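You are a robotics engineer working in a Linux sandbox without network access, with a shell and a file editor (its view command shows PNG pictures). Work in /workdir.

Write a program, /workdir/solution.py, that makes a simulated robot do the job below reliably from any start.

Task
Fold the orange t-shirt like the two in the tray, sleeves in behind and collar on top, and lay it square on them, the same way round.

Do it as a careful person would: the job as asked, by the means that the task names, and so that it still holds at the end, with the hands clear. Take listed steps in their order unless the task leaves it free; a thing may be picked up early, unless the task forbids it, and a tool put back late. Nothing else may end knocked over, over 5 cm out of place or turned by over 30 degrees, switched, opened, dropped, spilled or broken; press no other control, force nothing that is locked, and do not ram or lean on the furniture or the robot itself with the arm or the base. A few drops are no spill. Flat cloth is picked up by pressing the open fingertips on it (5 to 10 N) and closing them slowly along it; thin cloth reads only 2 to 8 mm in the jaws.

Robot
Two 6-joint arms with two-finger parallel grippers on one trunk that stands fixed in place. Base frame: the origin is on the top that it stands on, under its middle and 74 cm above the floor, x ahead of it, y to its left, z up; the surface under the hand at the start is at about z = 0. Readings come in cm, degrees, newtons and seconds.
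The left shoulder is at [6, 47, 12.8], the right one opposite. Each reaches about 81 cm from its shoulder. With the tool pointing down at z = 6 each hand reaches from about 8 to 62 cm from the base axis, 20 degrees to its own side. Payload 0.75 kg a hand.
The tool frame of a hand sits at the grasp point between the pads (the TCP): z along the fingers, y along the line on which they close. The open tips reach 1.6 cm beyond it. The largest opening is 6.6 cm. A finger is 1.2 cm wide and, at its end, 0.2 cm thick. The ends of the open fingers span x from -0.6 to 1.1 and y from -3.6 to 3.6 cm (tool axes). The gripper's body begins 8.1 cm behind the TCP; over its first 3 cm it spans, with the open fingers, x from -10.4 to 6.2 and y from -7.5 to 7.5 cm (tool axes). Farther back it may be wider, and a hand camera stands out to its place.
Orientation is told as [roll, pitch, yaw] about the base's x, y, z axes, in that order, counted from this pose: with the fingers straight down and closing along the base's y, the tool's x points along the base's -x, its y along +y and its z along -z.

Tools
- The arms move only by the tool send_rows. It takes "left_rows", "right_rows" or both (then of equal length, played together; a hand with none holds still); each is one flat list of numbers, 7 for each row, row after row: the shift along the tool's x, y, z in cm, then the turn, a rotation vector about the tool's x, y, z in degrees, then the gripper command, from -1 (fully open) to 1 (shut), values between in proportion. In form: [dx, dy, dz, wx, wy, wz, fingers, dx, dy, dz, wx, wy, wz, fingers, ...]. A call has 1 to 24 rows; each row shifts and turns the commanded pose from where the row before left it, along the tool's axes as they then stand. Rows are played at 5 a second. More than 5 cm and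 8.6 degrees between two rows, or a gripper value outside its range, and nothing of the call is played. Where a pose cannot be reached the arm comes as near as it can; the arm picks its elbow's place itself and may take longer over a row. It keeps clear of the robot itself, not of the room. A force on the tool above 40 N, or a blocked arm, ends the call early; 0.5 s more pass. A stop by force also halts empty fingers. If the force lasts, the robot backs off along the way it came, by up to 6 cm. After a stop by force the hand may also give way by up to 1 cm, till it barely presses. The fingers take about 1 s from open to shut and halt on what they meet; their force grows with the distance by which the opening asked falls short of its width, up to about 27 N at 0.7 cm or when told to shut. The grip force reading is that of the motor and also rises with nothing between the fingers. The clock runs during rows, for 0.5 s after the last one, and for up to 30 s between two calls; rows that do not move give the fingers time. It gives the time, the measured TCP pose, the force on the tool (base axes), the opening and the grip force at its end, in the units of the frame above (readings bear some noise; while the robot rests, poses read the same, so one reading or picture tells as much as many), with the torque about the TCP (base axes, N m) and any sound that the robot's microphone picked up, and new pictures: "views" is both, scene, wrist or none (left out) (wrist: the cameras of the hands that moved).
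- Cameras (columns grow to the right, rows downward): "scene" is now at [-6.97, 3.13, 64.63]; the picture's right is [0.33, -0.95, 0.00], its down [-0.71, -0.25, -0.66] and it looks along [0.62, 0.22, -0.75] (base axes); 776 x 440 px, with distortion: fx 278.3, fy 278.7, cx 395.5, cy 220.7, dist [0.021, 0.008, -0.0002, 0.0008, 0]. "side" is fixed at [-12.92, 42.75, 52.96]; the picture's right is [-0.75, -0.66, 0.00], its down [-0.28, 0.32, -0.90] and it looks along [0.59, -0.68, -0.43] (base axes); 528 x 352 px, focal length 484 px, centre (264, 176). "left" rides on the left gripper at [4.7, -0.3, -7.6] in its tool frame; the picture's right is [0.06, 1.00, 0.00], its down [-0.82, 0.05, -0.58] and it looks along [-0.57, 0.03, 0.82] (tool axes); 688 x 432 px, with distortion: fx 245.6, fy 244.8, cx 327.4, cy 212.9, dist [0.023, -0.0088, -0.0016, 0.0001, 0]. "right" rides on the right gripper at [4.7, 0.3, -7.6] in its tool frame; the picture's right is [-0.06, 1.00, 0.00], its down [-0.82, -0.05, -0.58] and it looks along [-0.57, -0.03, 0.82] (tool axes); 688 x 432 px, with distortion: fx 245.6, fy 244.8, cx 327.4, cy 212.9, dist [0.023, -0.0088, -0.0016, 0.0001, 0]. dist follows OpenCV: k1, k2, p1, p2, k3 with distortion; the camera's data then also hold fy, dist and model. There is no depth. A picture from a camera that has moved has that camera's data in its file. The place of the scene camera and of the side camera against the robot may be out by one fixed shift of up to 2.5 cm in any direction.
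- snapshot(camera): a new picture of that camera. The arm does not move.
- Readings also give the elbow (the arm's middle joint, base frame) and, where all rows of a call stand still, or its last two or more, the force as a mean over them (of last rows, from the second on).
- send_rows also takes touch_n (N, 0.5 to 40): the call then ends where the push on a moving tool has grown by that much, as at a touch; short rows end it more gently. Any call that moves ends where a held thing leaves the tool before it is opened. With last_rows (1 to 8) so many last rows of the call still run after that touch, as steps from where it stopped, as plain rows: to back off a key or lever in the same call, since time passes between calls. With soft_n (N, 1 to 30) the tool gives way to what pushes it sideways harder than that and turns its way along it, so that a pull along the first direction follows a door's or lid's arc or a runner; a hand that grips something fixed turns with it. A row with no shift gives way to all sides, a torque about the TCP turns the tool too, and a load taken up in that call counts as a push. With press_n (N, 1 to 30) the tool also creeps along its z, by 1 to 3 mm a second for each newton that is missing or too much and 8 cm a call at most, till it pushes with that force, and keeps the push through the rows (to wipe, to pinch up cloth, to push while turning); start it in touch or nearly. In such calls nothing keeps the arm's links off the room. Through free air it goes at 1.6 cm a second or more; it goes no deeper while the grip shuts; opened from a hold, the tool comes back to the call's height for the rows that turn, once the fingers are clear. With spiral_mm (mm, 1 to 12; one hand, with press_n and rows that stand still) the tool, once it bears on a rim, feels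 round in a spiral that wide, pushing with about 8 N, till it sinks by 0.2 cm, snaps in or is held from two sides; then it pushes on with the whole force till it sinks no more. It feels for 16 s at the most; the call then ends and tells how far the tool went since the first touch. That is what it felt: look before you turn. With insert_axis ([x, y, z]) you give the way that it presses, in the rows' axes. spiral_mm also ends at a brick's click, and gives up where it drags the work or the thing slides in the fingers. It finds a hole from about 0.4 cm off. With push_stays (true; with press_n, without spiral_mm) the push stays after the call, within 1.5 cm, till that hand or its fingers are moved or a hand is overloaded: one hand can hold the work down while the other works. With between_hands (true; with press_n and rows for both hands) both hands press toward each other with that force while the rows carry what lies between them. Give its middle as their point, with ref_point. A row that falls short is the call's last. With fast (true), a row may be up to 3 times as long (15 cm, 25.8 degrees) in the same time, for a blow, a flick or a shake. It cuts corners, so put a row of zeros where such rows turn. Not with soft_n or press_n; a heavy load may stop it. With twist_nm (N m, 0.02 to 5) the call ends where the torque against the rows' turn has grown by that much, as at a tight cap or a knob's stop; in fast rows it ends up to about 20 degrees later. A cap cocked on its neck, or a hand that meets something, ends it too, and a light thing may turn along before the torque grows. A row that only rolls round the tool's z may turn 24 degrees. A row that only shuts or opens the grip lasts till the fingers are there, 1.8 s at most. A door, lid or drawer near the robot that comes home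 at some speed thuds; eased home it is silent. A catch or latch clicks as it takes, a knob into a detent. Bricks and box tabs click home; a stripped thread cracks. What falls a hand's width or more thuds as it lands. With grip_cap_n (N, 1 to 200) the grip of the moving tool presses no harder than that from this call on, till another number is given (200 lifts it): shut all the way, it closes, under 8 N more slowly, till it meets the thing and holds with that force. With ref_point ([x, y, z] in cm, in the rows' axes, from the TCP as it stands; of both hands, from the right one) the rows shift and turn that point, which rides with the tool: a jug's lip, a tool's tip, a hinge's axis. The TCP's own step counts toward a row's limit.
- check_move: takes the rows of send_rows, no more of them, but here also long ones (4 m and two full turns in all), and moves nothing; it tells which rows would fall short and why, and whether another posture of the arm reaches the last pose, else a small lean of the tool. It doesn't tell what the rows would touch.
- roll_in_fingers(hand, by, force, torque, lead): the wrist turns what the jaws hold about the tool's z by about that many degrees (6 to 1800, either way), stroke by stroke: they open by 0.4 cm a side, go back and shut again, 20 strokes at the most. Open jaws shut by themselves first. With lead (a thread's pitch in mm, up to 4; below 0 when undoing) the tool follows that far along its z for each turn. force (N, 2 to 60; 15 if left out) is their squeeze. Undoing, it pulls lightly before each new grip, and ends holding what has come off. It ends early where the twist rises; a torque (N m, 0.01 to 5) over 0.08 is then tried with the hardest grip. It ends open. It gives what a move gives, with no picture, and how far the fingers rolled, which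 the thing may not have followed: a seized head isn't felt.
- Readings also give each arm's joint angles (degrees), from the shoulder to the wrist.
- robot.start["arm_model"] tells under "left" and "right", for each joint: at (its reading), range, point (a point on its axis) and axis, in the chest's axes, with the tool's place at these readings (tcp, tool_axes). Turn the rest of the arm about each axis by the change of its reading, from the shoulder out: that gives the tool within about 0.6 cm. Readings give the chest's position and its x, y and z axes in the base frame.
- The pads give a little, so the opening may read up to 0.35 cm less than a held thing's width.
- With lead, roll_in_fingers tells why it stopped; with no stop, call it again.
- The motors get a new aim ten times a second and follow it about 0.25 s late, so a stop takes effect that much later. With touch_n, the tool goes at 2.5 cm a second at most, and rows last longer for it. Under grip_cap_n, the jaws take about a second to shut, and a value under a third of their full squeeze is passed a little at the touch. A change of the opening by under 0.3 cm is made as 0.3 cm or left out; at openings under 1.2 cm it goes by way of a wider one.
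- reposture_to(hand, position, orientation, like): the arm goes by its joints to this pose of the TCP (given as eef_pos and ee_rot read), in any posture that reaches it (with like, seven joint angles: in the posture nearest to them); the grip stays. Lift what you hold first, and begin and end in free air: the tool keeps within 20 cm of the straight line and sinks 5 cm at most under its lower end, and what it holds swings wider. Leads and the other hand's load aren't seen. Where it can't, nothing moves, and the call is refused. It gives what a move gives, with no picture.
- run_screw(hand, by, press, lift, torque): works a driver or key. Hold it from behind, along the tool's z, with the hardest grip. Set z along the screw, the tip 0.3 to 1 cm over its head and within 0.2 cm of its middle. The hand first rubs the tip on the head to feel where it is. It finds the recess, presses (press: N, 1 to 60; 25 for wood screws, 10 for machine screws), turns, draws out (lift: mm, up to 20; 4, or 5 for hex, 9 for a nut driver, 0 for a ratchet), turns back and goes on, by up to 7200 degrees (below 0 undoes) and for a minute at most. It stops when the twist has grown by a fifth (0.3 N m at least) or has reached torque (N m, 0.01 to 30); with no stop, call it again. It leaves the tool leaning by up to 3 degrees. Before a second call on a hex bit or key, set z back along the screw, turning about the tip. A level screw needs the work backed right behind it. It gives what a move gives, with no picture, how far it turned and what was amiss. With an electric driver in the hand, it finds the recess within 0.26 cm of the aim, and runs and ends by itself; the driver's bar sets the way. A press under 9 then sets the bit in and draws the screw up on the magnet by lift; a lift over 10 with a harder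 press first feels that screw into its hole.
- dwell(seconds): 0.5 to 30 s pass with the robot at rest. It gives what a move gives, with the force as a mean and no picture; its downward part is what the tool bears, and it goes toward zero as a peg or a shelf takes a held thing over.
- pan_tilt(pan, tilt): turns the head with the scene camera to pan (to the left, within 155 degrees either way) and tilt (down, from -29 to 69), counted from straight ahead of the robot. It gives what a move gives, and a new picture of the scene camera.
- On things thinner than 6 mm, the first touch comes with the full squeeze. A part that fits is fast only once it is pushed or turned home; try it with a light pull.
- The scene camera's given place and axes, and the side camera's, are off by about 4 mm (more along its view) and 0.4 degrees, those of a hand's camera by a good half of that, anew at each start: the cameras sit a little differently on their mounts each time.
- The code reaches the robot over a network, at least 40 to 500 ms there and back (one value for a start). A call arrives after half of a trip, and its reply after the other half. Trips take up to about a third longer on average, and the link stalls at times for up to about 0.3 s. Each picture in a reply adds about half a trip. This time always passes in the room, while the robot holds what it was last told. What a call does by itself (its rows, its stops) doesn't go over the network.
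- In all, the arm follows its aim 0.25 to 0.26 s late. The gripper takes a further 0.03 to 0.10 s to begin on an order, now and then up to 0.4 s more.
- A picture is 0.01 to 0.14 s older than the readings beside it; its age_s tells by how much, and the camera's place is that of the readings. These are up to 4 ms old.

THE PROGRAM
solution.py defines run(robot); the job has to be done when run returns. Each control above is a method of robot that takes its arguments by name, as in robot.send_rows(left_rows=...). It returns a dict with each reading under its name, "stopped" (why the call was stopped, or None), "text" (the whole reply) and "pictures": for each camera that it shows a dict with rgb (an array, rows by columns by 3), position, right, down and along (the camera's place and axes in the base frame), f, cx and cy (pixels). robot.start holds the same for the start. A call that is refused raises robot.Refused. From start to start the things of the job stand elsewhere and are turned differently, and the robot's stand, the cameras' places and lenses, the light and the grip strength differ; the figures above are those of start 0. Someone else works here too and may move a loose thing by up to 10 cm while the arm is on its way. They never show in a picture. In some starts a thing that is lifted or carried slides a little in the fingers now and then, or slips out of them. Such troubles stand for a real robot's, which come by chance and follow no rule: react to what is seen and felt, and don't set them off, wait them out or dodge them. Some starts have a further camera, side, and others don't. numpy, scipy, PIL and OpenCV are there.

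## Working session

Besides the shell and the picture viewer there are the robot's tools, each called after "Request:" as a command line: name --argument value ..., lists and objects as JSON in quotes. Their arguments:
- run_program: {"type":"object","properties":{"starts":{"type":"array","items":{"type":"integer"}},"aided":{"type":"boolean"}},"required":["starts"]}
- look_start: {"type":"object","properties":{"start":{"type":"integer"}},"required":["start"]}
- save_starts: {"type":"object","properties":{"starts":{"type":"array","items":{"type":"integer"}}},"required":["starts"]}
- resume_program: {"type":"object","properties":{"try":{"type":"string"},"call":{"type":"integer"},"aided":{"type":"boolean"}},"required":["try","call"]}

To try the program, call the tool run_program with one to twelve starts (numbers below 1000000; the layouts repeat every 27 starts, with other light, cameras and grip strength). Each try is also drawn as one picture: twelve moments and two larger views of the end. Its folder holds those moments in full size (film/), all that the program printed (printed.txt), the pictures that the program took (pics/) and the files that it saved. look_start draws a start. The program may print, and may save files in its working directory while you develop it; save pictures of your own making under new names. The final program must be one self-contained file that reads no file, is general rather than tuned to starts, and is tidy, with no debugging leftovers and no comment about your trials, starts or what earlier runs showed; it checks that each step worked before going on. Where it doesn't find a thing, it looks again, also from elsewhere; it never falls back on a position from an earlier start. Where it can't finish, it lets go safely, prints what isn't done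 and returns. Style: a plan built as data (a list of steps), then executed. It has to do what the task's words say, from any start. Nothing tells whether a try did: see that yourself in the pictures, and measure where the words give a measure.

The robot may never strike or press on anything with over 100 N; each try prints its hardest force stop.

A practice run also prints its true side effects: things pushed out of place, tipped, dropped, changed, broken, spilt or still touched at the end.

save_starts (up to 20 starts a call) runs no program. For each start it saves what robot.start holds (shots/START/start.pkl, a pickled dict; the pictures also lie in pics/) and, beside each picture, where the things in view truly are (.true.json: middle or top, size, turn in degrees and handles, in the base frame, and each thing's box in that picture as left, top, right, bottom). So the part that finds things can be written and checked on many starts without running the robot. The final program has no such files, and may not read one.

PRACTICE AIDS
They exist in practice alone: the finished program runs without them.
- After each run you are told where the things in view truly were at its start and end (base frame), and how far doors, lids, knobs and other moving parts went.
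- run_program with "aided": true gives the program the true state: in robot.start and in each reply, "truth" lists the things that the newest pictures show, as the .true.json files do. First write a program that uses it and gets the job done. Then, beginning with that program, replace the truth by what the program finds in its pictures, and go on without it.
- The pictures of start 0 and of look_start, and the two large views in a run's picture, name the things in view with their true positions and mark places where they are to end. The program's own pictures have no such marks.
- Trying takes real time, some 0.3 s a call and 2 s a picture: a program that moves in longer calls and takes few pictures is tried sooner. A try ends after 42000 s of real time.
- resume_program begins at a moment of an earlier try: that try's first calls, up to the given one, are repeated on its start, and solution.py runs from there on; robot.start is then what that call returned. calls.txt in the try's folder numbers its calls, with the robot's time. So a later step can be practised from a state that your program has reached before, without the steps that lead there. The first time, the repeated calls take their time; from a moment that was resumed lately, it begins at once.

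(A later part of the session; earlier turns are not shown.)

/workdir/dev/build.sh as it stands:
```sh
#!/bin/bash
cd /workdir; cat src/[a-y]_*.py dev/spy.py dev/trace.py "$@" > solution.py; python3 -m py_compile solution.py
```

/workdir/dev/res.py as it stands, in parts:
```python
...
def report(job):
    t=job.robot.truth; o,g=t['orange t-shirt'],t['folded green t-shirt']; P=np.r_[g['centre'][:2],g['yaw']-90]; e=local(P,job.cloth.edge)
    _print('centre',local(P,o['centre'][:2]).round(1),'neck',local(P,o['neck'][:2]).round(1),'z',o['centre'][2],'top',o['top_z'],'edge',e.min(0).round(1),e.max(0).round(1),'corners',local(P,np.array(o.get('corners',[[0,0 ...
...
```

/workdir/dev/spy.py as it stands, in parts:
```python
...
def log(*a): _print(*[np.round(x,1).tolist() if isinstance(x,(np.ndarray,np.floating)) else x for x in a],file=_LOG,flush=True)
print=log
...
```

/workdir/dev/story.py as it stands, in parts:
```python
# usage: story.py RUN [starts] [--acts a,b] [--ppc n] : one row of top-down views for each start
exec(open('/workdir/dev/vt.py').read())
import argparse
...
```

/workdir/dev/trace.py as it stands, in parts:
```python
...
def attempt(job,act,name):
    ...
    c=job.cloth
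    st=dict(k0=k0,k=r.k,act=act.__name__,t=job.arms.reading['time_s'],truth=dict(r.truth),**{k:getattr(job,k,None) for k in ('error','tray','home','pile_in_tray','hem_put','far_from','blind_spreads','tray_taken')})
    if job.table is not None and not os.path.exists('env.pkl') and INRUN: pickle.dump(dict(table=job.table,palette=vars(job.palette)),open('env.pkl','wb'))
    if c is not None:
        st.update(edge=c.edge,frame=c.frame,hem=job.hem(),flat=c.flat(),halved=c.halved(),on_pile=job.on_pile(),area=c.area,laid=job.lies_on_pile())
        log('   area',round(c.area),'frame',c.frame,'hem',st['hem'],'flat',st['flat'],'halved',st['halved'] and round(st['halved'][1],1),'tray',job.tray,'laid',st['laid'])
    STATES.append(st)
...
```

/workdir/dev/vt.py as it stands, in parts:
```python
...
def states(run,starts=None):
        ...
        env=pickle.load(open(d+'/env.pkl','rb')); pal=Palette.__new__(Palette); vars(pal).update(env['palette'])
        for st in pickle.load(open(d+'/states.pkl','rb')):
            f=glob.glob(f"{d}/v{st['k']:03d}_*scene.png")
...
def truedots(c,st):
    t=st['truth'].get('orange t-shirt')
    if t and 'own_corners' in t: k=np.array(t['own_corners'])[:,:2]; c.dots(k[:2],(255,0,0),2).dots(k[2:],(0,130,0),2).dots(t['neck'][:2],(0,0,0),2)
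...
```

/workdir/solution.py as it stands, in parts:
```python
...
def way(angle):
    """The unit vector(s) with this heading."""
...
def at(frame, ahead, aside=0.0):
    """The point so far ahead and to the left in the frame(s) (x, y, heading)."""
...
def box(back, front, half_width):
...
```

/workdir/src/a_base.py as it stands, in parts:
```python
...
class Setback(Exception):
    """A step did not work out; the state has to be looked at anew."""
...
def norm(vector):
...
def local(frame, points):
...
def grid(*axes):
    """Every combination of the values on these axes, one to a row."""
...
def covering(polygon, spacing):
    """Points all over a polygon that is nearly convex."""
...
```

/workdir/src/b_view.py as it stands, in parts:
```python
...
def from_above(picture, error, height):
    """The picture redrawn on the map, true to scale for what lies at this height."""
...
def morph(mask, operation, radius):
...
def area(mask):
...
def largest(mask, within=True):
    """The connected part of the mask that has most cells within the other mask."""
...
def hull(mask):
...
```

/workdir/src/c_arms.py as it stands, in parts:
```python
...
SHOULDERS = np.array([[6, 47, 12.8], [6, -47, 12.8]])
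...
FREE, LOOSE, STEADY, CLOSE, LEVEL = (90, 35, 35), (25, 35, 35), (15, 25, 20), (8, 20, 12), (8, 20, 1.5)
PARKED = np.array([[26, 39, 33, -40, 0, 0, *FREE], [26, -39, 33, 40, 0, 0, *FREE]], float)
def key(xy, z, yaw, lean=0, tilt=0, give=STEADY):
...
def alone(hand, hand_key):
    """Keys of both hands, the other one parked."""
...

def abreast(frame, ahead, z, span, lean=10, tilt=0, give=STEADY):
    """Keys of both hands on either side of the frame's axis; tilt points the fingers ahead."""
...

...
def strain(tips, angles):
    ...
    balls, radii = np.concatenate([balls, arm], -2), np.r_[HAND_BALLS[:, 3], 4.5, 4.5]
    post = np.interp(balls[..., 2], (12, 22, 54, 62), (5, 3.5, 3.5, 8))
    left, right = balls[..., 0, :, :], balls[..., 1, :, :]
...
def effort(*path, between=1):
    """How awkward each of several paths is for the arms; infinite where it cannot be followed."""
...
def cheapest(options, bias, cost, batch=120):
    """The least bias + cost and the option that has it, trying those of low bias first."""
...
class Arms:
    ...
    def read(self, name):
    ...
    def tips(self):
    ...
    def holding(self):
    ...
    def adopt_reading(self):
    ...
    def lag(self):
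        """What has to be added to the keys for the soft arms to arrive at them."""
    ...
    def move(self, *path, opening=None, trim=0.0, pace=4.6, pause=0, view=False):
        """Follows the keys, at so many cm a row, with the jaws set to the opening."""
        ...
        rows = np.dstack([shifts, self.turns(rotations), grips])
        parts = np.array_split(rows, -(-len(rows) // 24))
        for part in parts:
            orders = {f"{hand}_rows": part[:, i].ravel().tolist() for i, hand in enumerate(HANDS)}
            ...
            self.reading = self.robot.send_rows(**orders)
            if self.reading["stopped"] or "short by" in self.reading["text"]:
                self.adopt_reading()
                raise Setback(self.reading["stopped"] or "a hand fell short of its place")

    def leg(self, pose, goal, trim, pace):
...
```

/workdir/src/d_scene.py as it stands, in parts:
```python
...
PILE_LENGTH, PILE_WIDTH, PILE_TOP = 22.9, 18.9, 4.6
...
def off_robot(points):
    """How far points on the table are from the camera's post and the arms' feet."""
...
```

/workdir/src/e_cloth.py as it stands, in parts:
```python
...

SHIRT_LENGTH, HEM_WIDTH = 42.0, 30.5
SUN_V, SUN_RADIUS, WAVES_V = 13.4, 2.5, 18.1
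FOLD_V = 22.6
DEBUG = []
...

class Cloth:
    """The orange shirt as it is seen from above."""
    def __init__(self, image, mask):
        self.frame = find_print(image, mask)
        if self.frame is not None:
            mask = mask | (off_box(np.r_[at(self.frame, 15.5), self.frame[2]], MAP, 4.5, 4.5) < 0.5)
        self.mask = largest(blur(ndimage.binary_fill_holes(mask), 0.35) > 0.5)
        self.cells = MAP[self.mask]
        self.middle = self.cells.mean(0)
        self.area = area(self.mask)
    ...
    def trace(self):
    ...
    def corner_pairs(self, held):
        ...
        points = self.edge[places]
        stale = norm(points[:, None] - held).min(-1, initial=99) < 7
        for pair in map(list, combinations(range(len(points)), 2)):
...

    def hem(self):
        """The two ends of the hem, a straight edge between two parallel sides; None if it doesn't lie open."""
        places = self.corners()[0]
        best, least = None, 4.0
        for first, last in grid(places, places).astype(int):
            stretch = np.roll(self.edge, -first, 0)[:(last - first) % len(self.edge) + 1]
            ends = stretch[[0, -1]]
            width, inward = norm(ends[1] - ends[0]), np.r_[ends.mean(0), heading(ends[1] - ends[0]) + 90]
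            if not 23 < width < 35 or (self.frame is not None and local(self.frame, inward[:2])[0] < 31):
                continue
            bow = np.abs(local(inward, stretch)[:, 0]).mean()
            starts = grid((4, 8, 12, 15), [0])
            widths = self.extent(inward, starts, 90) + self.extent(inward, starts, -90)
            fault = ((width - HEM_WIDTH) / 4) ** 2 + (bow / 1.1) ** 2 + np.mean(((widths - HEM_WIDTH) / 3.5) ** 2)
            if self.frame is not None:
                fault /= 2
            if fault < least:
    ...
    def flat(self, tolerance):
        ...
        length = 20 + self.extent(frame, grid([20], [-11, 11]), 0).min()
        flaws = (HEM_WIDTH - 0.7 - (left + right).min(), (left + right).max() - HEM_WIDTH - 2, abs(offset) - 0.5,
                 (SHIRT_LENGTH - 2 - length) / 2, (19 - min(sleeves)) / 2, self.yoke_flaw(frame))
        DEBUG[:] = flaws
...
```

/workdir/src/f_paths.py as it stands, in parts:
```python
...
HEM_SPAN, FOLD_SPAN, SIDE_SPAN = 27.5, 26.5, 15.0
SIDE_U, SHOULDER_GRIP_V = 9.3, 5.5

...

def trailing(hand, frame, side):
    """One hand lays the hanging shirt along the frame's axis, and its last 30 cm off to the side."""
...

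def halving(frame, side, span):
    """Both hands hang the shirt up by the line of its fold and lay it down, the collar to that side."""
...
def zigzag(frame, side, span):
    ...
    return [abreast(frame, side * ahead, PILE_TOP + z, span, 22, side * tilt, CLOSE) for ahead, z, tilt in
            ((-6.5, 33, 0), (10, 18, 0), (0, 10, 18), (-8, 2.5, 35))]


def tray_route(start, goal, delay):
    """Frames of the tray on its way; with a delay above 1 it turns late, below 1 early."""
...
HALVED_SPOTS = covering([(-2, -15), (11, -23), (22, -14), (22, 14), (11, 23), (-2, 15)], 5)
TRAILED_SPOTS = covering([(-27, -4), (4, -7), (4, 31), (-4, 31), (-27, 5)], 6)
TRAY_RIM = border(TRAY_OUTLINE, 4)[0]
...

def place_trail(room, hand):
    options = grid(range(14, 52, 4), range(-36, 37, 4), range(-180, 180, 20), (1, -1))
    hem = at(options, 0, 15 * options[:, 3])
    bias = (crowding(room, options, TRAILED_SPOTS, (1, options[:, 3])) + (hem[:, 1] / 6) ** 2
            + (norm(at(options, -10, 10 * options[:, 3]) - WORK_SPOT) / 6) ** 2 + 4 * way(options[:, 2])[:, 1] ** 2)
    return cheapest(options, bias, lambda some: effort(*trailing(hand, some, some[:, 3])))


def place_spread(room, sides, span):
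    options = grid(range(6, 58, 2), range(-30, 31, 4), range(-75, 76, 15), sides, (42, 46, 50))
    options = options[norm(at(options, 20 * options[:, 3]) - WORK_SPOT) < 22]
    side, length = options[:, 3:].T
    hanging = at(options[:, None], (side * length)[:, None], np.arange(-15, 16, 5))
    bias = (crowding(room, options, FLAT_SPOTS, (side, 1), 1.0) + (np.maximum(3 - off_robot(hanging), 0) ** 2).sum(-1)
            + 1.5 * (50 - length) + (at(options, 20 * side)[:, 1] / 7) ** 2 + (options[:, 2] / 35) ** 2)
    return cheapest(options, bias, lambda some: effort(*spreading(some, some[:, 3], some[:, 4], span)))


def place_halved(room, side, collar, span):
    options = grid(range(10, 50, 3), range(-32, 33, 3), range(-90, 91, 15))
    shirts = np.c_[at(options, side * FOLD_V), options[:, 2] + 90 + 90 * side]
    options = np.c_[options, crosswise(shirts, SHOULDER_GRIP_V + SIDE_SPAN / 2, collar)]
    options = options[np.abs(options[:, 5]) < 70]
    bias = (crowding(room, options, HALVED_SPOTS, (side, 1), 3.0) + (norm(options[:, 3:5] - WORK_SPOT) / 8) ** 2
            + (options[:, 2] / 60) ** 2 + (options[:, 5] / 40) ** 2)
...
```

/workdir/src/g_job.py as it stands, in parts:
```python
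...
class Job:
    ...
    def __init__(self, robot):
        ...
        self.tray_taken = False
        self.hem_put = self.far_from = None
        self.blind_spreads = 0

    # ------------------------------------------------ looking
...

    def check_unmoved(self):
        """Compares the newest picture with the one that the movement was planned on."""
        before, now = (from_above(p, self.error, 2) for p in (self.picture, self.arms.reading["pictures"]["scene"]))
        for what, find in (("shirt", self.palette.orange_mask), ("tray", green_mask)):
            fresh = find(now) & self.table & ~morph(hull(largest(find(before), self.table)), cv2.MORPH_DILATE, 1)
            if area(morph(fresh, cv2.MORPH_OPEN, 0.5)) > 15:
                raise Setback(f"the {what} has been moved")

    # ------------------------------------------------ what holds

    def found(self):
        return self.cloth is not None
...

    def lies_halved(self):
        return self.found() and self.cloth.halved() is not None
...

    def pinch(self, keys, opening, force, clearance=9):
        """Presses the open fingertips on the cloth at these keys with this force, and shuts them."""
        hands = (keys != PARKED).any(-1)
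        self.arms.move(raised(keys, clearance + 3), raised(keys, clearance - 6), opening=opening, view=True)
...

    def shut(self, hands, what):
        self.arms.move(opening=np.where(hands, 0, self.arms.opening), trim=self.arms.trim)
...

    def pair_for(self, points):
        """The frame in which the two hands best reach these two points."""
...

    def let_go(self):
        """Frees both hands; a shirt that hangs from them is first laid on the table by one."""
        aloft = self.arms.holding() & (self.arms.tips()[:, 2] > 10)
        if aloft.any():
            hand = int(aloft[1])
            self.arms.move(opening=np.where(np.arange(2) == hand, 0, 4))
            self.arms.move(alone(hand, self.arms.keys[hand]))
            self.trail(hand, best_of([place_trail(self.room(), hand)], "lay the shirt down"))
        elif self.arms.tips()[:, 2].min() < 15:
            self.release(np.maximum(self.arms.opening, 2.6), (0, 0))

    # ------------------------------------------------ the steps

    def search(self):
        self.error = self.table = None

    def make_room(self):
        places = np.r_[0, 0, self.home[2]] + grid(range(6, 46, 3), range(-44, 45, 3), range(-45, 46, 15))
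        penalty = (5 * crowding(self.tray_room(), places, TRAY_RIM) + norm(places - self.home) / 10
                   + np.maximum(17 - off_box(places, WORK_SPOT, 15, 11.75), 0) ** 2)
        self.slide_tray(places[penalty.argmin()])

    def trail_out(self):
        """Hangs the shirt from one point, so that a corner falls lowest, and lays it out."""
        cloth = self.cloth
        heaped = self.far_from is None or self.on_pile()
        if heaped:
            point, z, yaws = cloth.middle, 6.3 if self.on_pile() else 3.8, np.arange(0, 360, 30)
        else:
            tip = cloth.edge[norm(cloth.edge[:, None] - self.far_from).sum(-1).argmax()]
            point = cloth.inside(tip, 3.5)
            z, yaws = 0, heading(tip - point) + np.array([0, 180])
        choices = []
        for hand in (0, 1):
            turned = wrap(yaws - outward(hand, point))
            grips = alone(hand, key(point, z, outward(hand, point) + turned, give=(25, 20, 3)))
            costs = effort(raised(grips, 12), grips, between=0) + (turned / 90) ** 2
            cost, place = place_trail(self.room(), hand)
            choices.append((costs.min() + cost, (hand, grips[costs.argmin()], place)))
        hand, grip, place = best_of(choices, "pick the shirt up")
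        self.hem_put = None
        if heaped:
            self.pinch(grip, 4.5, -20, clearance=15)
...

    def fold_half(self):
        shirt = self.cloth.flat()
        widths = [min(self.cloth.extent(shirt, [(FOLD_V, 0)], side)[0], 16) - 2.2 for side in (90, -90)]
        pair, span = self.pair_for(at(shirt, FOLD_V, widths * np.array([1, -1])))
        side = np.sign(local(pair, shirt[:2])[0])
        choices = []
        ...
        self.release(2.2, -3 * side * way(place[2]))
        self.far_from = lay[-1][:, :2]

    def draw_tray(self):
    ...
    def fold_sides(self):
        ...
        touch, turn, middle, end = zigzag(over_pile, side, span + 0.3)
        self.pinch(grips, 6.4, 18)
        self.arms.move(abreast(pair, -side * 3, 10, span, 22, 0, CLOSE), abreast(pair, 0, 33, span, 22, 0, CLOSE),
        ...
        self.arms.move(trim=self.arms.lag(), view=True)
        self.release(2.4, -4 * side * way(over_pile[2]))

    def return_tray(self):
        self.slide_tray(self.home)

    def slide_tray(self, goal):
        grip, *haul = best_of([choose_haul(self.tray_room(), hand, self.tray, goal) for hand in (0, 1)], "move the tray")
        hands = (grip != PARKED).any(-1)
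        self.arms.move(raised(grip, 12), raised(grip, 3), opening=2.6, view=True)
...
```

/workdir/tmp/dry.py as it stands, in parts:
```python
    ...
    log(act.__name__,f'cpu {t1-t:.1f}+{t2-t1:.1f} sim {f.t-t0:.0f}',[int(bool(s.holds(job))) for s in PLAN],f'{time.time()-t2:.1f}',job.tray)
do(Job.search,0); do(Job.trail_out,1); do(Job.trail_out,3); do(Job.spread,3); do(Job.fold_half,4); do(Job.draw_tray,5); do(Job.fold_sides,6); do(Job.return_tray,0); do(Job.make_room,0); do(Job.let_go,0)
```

View /workdir/tmp/m.png

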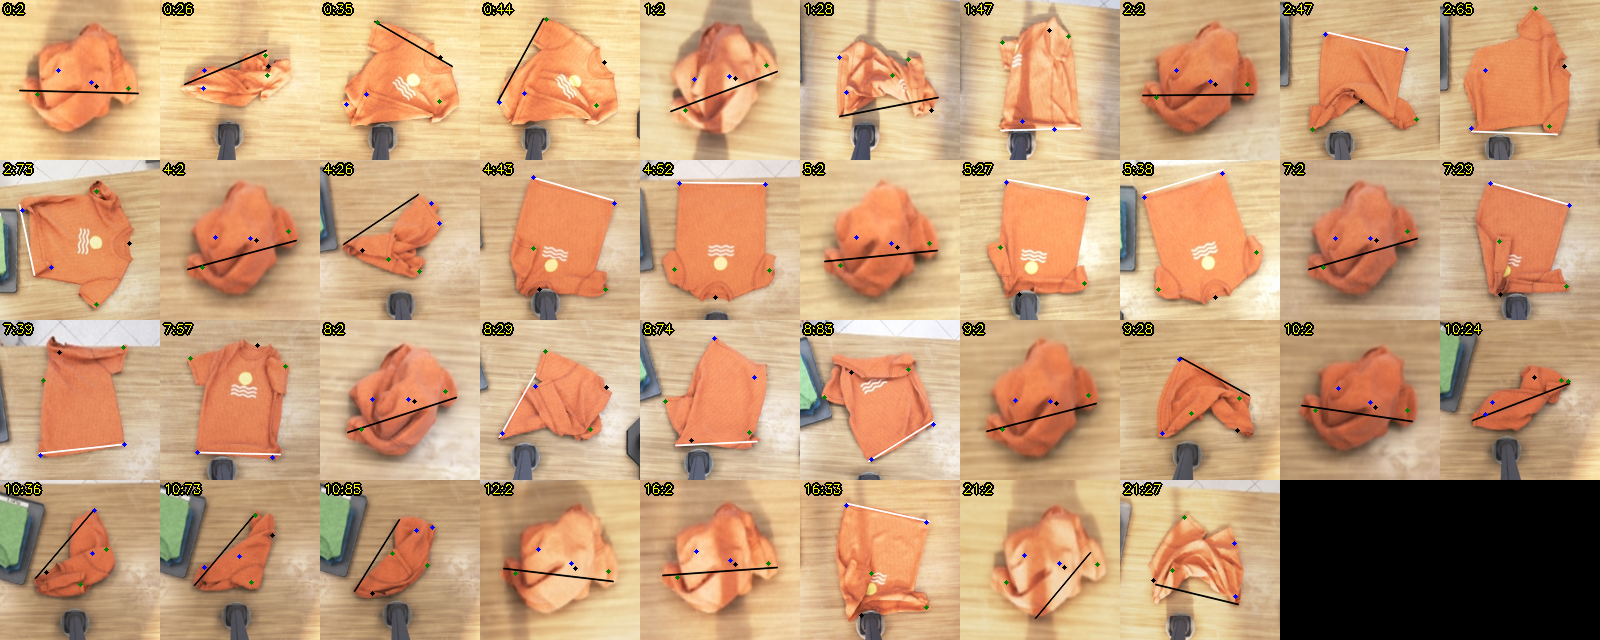

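```bash
cd /workdir; python3 - <<'E'
def edit(p,*pairs):
    s=open(p).read()
    for x in pairs:
        if len(x)==2: assert x[0] in s,x[0]; s=s.replace(x[0],x[1])
        else: a=s.index(x[0]); b=s.index(x[1],a); s=s[:a]+x[2]+s[b:]
    open(p,'w').write(s)
open('dev/ed.py','w').write('''def edit(p,*pairs):
    p='/workdir/'+p; s=open(p).read()
    for x in pairs:
        if len(x)==2: assert x[0] in s,x[0]; s=s.replace(x[0],x[1])
        else: a=s.index(x[0]); b=s.index(x[1],a+1) if x[1] else len(s); s=s[:a]+x[2]+s[b:]
    open(p,'w').write(s)
''')
edit('src/e_cloth.py',("42.0, 30.5","43.0, 32.0"),
("    def hem(self):","    def hem(self, held):"),
("""            if self.frame is not None:
                fault /= 2
""","""            if self.frame is not None:
                fault /= 2
            elif near(ends, held).all():
                fault += 3
"""),
("stale = norm(points[:, None] - held).min(-1, initial=99) < 7","stale = near(points, held)"),
("((width - HEM_WIDTH) / 4) ** 2","((width + 1 - HEM_WIDTH) / 4) ** 2"),("((widths - HEM_WIDTH) / 3.5)","((widths + 1 - HEM_WIDTH) / 3.5)"),
("HEM_WIDTH - 0.7 - (left","HEM_WIDTH - 0.5 - (left"),("(SHIRT_LENGTH - 2 - length) / 2, (19 - min","(SHIRT_LENGTH - 1.5 - length) / 2, (20 - min"),
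("class Cloth:",'''def near(points, others):
    return norm(points[:, None] - np.reshape(others, (-1, 2))).min(-1, initial=np.inf) < 7


class Cloth:'''))
edit('src/c_arms.py',('''            if self.reading["stopped"] or "short by" in self.reading["text"]:
                self.adopt_reading()
                raise Setback(self.reading["stopped"] or "a hand fell short of its place")
''','''            if self.reading["stopped"]:
                self.adopt_reading()
                raise Setback(self.reading["stopped"])
            strained |= "short by" in self.reading["text"]
        if strained:
            miss = norm(self.tips() - self.keys[:, :3]).max()
            self.adopt_reading()
            if miss > 3.5:
                raise Setback("a hand fell short of its place")
'''),("        parts = np.array_split(rows, -(-len(rows) // 24))\n","        parts, strained = np.array_split(rows, -(-len(rows) // 24)), False\n"),
("post = np.interp(balls[..., 2], (12, 22, 54, 62), (5, 3.5, 3.5, 8))","post = np.interp(balls[..., 2], (12, 22, 54, 62), (6.2, 3.5, 3.5, 8))"),
("def abreast(",'''def at_work(keys):
    """Which hands are not parked."""
    return norm((keys - PARKED)[..., :3]) > 4


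def abreast('''))
edit('src/f_paths.py',("(keys != PARKED).any(-1)","at_work(keys)"),
("def trailing","def halving",'''def trailing(hand, frame):
    """One hand hangs the shirt up and lays it along the frame's axis."""
    stops = ((at(frame, -22), 53, 45), (at(frame, -24), 46, 35), (at(frame, 23), 1.5, 0))
    return [alone(hand, key(point, z, outward(hand, point), lean, give=FREE)) for point, z, lean in stops]


def spreading(frame, side, length, span):
    """Both hands hang the shirt up by two corners and draw it out over this length."""
    start = length - np.where(side > 0, 10, 4)
    return [abreast(frame, side * ahead, z, span, 10, side * tilt, give) for ahead, z, tilt, give in
            ((start, 50, 0, LOOSE), (length, 41, 0, LOOSE), (4, 4, 10, STEADY), (0, 1.2, 20, STEADY))]


'''),
("((-6.5, 33, 0), (10, 18, 0), (0, 10, 18), (-8, 2.5, 35))","((-5, 32, 0), (12.3, 17, 0), (2.7, 9.5, 18), (-5.7, 2.5, 35))"),
("SIDE_U, SHOULDER_GRIP_V = 9.3, 5.5","SIDE_U, SHOULDER_GRIP_V = 9.0, 5.5"),
("def tray_route",'''def patting(frame, ahead):
    """Both hands press one side of the folded shirt down and rise again."""
    return [abreast(frame, ahead, PILE_TOP + z, 17, 22, 0, CLOSE) for z in (8, 0.9, 0.8, 8)]


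def tray_route'''),
("TRAILED_SPOTS = covering([(-27, -4), (4, -7), (4, 31), (-4, 31), (-27, 5)], 6)","TRAILED_SPOTS = covering(box(-26, 26, 9), 6)"),
("def place_trail","def place_halved",'''def place_trail(room, hand):
    options = grid(range(14, 48, 4), range(-28, 29, 4), range(-180, 180, 15))
    bias = (crowding(room, options, TRAILED_SPOTS) + (norm(options[:, :2] - WORK_SPOT) / 8) ** 2
            + 8 * way(options[:, 2])[:, 0] ** 2)
    return cheapest(options, bias, lambda some: effort(*trailing(hand, some)))


def place_spread(room, sides, span):
    options = grid(range(6, 60, 2), range(-28, 29, 4), range(-75, 76, 15), sides, (42, 46, 50))
    options = options[norm(at(options, 20 * options[:, 3]) - WORK_SPOT) < 22]
    side, length = options[:, 3:].T
    hanging = at(options[:, None], (side * length)[:, None], np.arange(-15, 16, 5))
    bias = (crowding(room, options, FLAT_SPOTS, (side, max(span / 34, 1)), 1.0) + 2.5 * (50 - length)
            + (np.maximum(3 - off_robot(hanging), 0) ** 2).sum(-1)
            + (at(options, 20 * side)[:, 1] / 7) ** 2 + (options[:, 2] / 35) ** 2)

    def cost(some):
        regrip = effort(abreast(some, -some[:, 3], 0, span, 10, 0, LEVEL))
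        return effort(*spreading(some, some[:, 3], some[:, 4], span)) + regrip.clip(0, 40)

    return cheapest(options, bias, cost)


'''))
edit('src/g_job.py',("(keys != PARKED).any(-1)","at_work(keys)"),("(grip != PARKED).any(-1)","at_work(grip)"),
("""        self.hem_put = self.far_from = None
        self.blind_spreads = 0
""","""        self.held = []
        self.openings = self.spreads = 0
        self.alarmed = False
        self.chance = np.random.default_rng(0)
"""),
("    def check_unmoved","    # ------------------------------------------------ what holds",'''    def check_unmoved(self):
        """Compares the newest picture with the one that the movement was planned on."""
        before, now = (from_above(p, self.error, 2) for p in (self.picture, self.arms.reading["pictures"]["scene"]))
        alarmed, self.alarmed = self.alarmed, False
        for what, find in (("shirt", self.palette.orange_mask), ("tray", green_mask)):
            fresh = find(now) & self.table & ~morph(hull(largest(find(before), self.table)), cv2.MORPH_DILATE, 1)
            if area(morph(fresh, cv2.MORPH_OPEN, 0.5)) > 20 and not alarmed:
                self.alarmed = True
                raise Setback(f"the {what} seems to have been moved")

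'''),
("    def hem(self)","    def lies_halved",'''    def hem(self):
        """The ends of the hem, unless spreading by them has already been tried in vain."""
        if self.spreads >= (2 if self.cloth.frame is None else 6):
            return None
        return self.cloth.hem([] if self.spreads else self.held)

    def hem_shows(self):
        return self.has_room() and self.hem() is not None

    def flat_frame(self):
        return self.cloth.flat(max(1.0, 0.5 * self.spreads - 0.2))

    def lies_flat(self):
        return self.has_room() and self.flat_frame() is not None

'''),
("    def pinch(self","    def shut(self",'''    def pinch(self, keys, opening, force):
        """Presses the open fingertips on the cloth at these keys with this force, and shuts them."""
        hands = at_work(keys)
        stiffness = 800 / norm(keys[:, :2] - SHOULDERS[:, :2])
        self.arms.move(raised(keys, 13), raised(keys, 3), opening=opening, view=True)
        self.check_unmoved()
        trim = self.arms.lag().clip(-1.2, 1.2)
        trim[:, 2] += 0.25 - max(force - 2, 0) / stiffness
        for _ in range(6):
            self.arms.move(keys, trim=trim * hands[:, None])
            missing = (force - self.arms.read("wrist_force")[:, 2]) * hands
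            if missing.max() <= 0 or not force:
                break
            trim[:, 2] -= (missing + 3).clip(0, 12) / stiffness * (missing > 0)
        self.shut(hands, "shirt")

'''),
("    def pair_for","    # ------------------------------------------------ the steps",'''    def let_go(self):
        """Frees both hands; a shirt that hangs from them is first laid on the table by one."""
        aloft = self.arms.holding() & (self.arms.tips()[:, 2] > 10)
        if aloft.any():
            hand = int(aloft[1])
            self.arms.move(opening=np.where(np.arange(2) == hand, 0, 4))
            self.arms.move(alone(hand, self.arms.keys[hand]))
            self.trail(hand)
        elif self.arms.tips()[:, 2].min() < 15:
            self.release(np.maximum(self.arms.opening, 2.6), (0, 0))

    def hang_by_one(self, point, z, force):
        """Hangs the shirt from one point, so that a corner falls lowest, and lays it out at length."""
        choices = []
        for hand in (0, 1):
            grip = alone(hand, key(point, z, outward(hand, point), give=(60, 20, 3)))
            choices.append((effort(raised(grip, 12), grip) + place_trail(self.room(), hand)[0], (hand, grip)))
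        hand, grip = best_of(choices, "pick the shirt up")
        self.pinch(grip, 4, force)
        self.trail(hand)

    def trail(self, hand):
        place = best_of([place_trail(self.room(), hand)], "lay the shirt down")
        hang, *lay = trailing(hand, place)
        self.arms.move(raised(self.arms.keys, max(32 - self.arms.keys[hand, 2], 0)), hang, pause=1)
        self.check_holding(hand)
        self.arms.move(*lay)
        self.release(4, 2 * way(place[2]))
        self.held, self.spreads = [], 0

    def hang_by_two(self, corners, span, turn_over):
        """Hangs the shirt from two corners and draws it flat, turned over or not, or (None) as is easiest."""
        points = np.array([self.cloth.inside(corner) for corner in corners])
        pair, apart = best_of([reach_pair(points)], "reach both corners"), norm(points[0] - points[1])
        side = np.sign(local(pair, self.cloth.middle)[0])
        sides = {None: [1, -1], False: [side], True: [-side]}[turn_over]
        place = best_of([place_spread(self.room(), sides, span)], "spread the shirt")
        hang, *draw = spreading(place, *place[3:], span)
        self.pinch(abreast(pair, 0, 0, apart, 10, 0, LEVEL), 4, 9)
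        self.arms.move(abreast(pair, 5 * side * (turn_over is not None), 15, apart), hang, pause=1)
        self.check_holding()
        self.arms.move(*draw, pace=3.7)
        self.release(3, -3 * place[3] * way(place[2]))
        self.held = draw[-1][:, :2]

'''),
("    def trail_out","    def fold_half",'''    def open_out(self):
        """Hangs the shirt by two of its corners, now and then by one, so that others fall free."""
        if self.on_pile():
            self.hang_by_one(self.cloth.middle + self.chance.uniform(-4, 4, 2), PILE_TOP + 1.0, 0)
            return
        self.openings, self.spreads = self.openings + 1, 0
        pairs = sorted(self.cloth.corner_pairs(self.held), key=lambda pair: pair[0])[:6]
        choices = []
        for penalty, corners in pairs:
            points = np.array([self.cloth.inside(corner) for corner in corners])
            whim = self.chance.uniform(0, min(self.openings - 1, 5))
            choices.append((penalty + reach_pair(points)[0] / 3 + whim, (corners, points)))
        cost, (corners, points) = min(choices, key=lambda choice: choice[0], default=(np.inf, (None, None)))
        if not np.isfinite(cost):
            self.hang_by_one(self.cloth.inside(self.cloth.cells[norm(self.cloth.cells - WORK_SPOT).argmin()], 6), 0, 9)
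        elif self.openings % 4 == 0:
            self.hang_by_one(points[near(corners, self.held).argmin()], 0, 9)
        else:
            apart = norm(points[0] - points[1])
            self.hang_by_two(corners, np.clip(HEM_SPAN, apart, apart + 9), None)

    def spread(self):
        """Draws the shirt flat by its hem, and turns it over if its print doesn't show."""
        hem = self.hem()
        self.spreads += 1
        self.hang_by_two(hem, HEM_SPAN, self.cloth.frame is None)

'''),
("shirt = self.cloth.flat()","shirt = self.flat_frame()"),
("        pair, span = self.pair_for(at(shirt, FOLD_V, widths * np.array([1, -1])))\n","        pair = best_of([reach_pair(at(shirt, FOLD_V, widths * np.array([1, -1])))], \"reach both sides\")\n        span = sum(widths)\n"),
("side)[0], 16) - 2.2","side)[0], 16.2) - 2.5"),
("        self.hem_put = None\n        self.arms.move(abreast(pair, 0, 22","        self.held, self.openings, self.spreads = lay[-1][:, :2], 0, 0\n        self.arms.move(abreast(pair, 0, 22"),
("        self.far_from = lay[-1][:, :2]\n",""),
("self.pinch(grips, 6.4, 18)","self.pinch(grips, (6.4, 4.5)[::collar], 16)"),
("        self.release(2.4, -4 * side * way(over_pile[2]))\n","""        self.release(2.4, -4 * side * way(over_pile[2]))
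        for ahead in (-6 * side, 6 * side):
            self.arms.move(*patting(crosswise(self.pile(), 0.3, collar), ahead), opening=3.5, pace=3)
"""))
edit('src/f_paths.py',("def place_trail",'''def reach_pair(points):
    """The frame in which the two hands best reach these two points on the table."""
    frames = np.array([pair_frame(*points), pair_frame(*points[::-1])])
    span = norm(points[0] - points[1])
    return cheapest(frames, (frames[:, 2] / 45) ** 2, lambda some: effort(abreast(some, 0, 0, span, 10, 0, LEVEL)))


def place_trail'''))
edit('dev/trace.py',("'hem_put','far_from','blind_spreads'","'held','spreads','openings'"),("flat=c.flat()","flat=job.flat_frame()"),("'laid',st['laid'])","'laid',st['laid'],'flaws',np.array(DEBUG,float) if c.frame is not None else '')"))
E
dev/build.sh; sed -i 's/Job.trail_out/Job.open_out/g' tmp/dry.py; echo "job.openings=3; do(Job.open_out,6); do(Job.open_out,0)" >> tmp/dry.py; python3 tmp/dry.py
cat > dev/sum.py <<'E'
# usage: sum.py RUN : one line for each start
exec(open('/workdir/dev/vt.py').read())
import re,collections
L=dict(search='',open_out='o',spread='s',fold_half='H',draw_tray='t',fold_sides='Z',return_tray='r',make_room='m',smooth='p',square_up='q',unfold='u')
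for d in sorted(glob.glob(f'/workdir/runs/{sys.argv[1]}_start*'),key=lambda d:int(d.split('start')[1])):
    S=pickle.load(open(d+'/states.pkl','rb')); t=open(d+'/log.txt').read()
    sb=collections.Counter(re.sub(r'Setback while trying to (\w+ \w+ \w+).*?: ',r'\1: ',l)[:100] for l in t.split('\n') if l.startswith('Setback') or 'Error' in l)
    print(d.split('start')[1],''.join(L.get(s['act'],'?') for s in S),round(S[-1]['t']),t.strip().split('\n')[-1][:22],dict(sb) or '')
    for s in S:
        if s.get('on_pile') and s['act'] in ('fold_sides','smooth','square_up') and s['truth']:
            o,g=s['truth']['orange t-shirt'],s['truth']['folded green t-shirt']; P=np.r_[g['centre'][:2],g['yaw']-90]; e=local(P,s['edge'])
            print('     ',s['k'],s['laid'],'c',local(P,o['centre'][:2]).round(1),'neck',local(P,o['neck'][:2]).round(1),'top',o['top_z'],'edge',e.min(0).round(1),e.max(0).round(1))
E
```

```text
Traceback (most recent call last):
  File "/workdir/tmp/dry.py", line 2, in <module>
    exec(open('solution.py').read())
    ~~~~^^^^^^^^^^^^^^^^^^^^^^^^^^^^
  File "<string>", line 1157, in <module>
AttributeError: type object 'Job' has no attribute 'trail_out'
```

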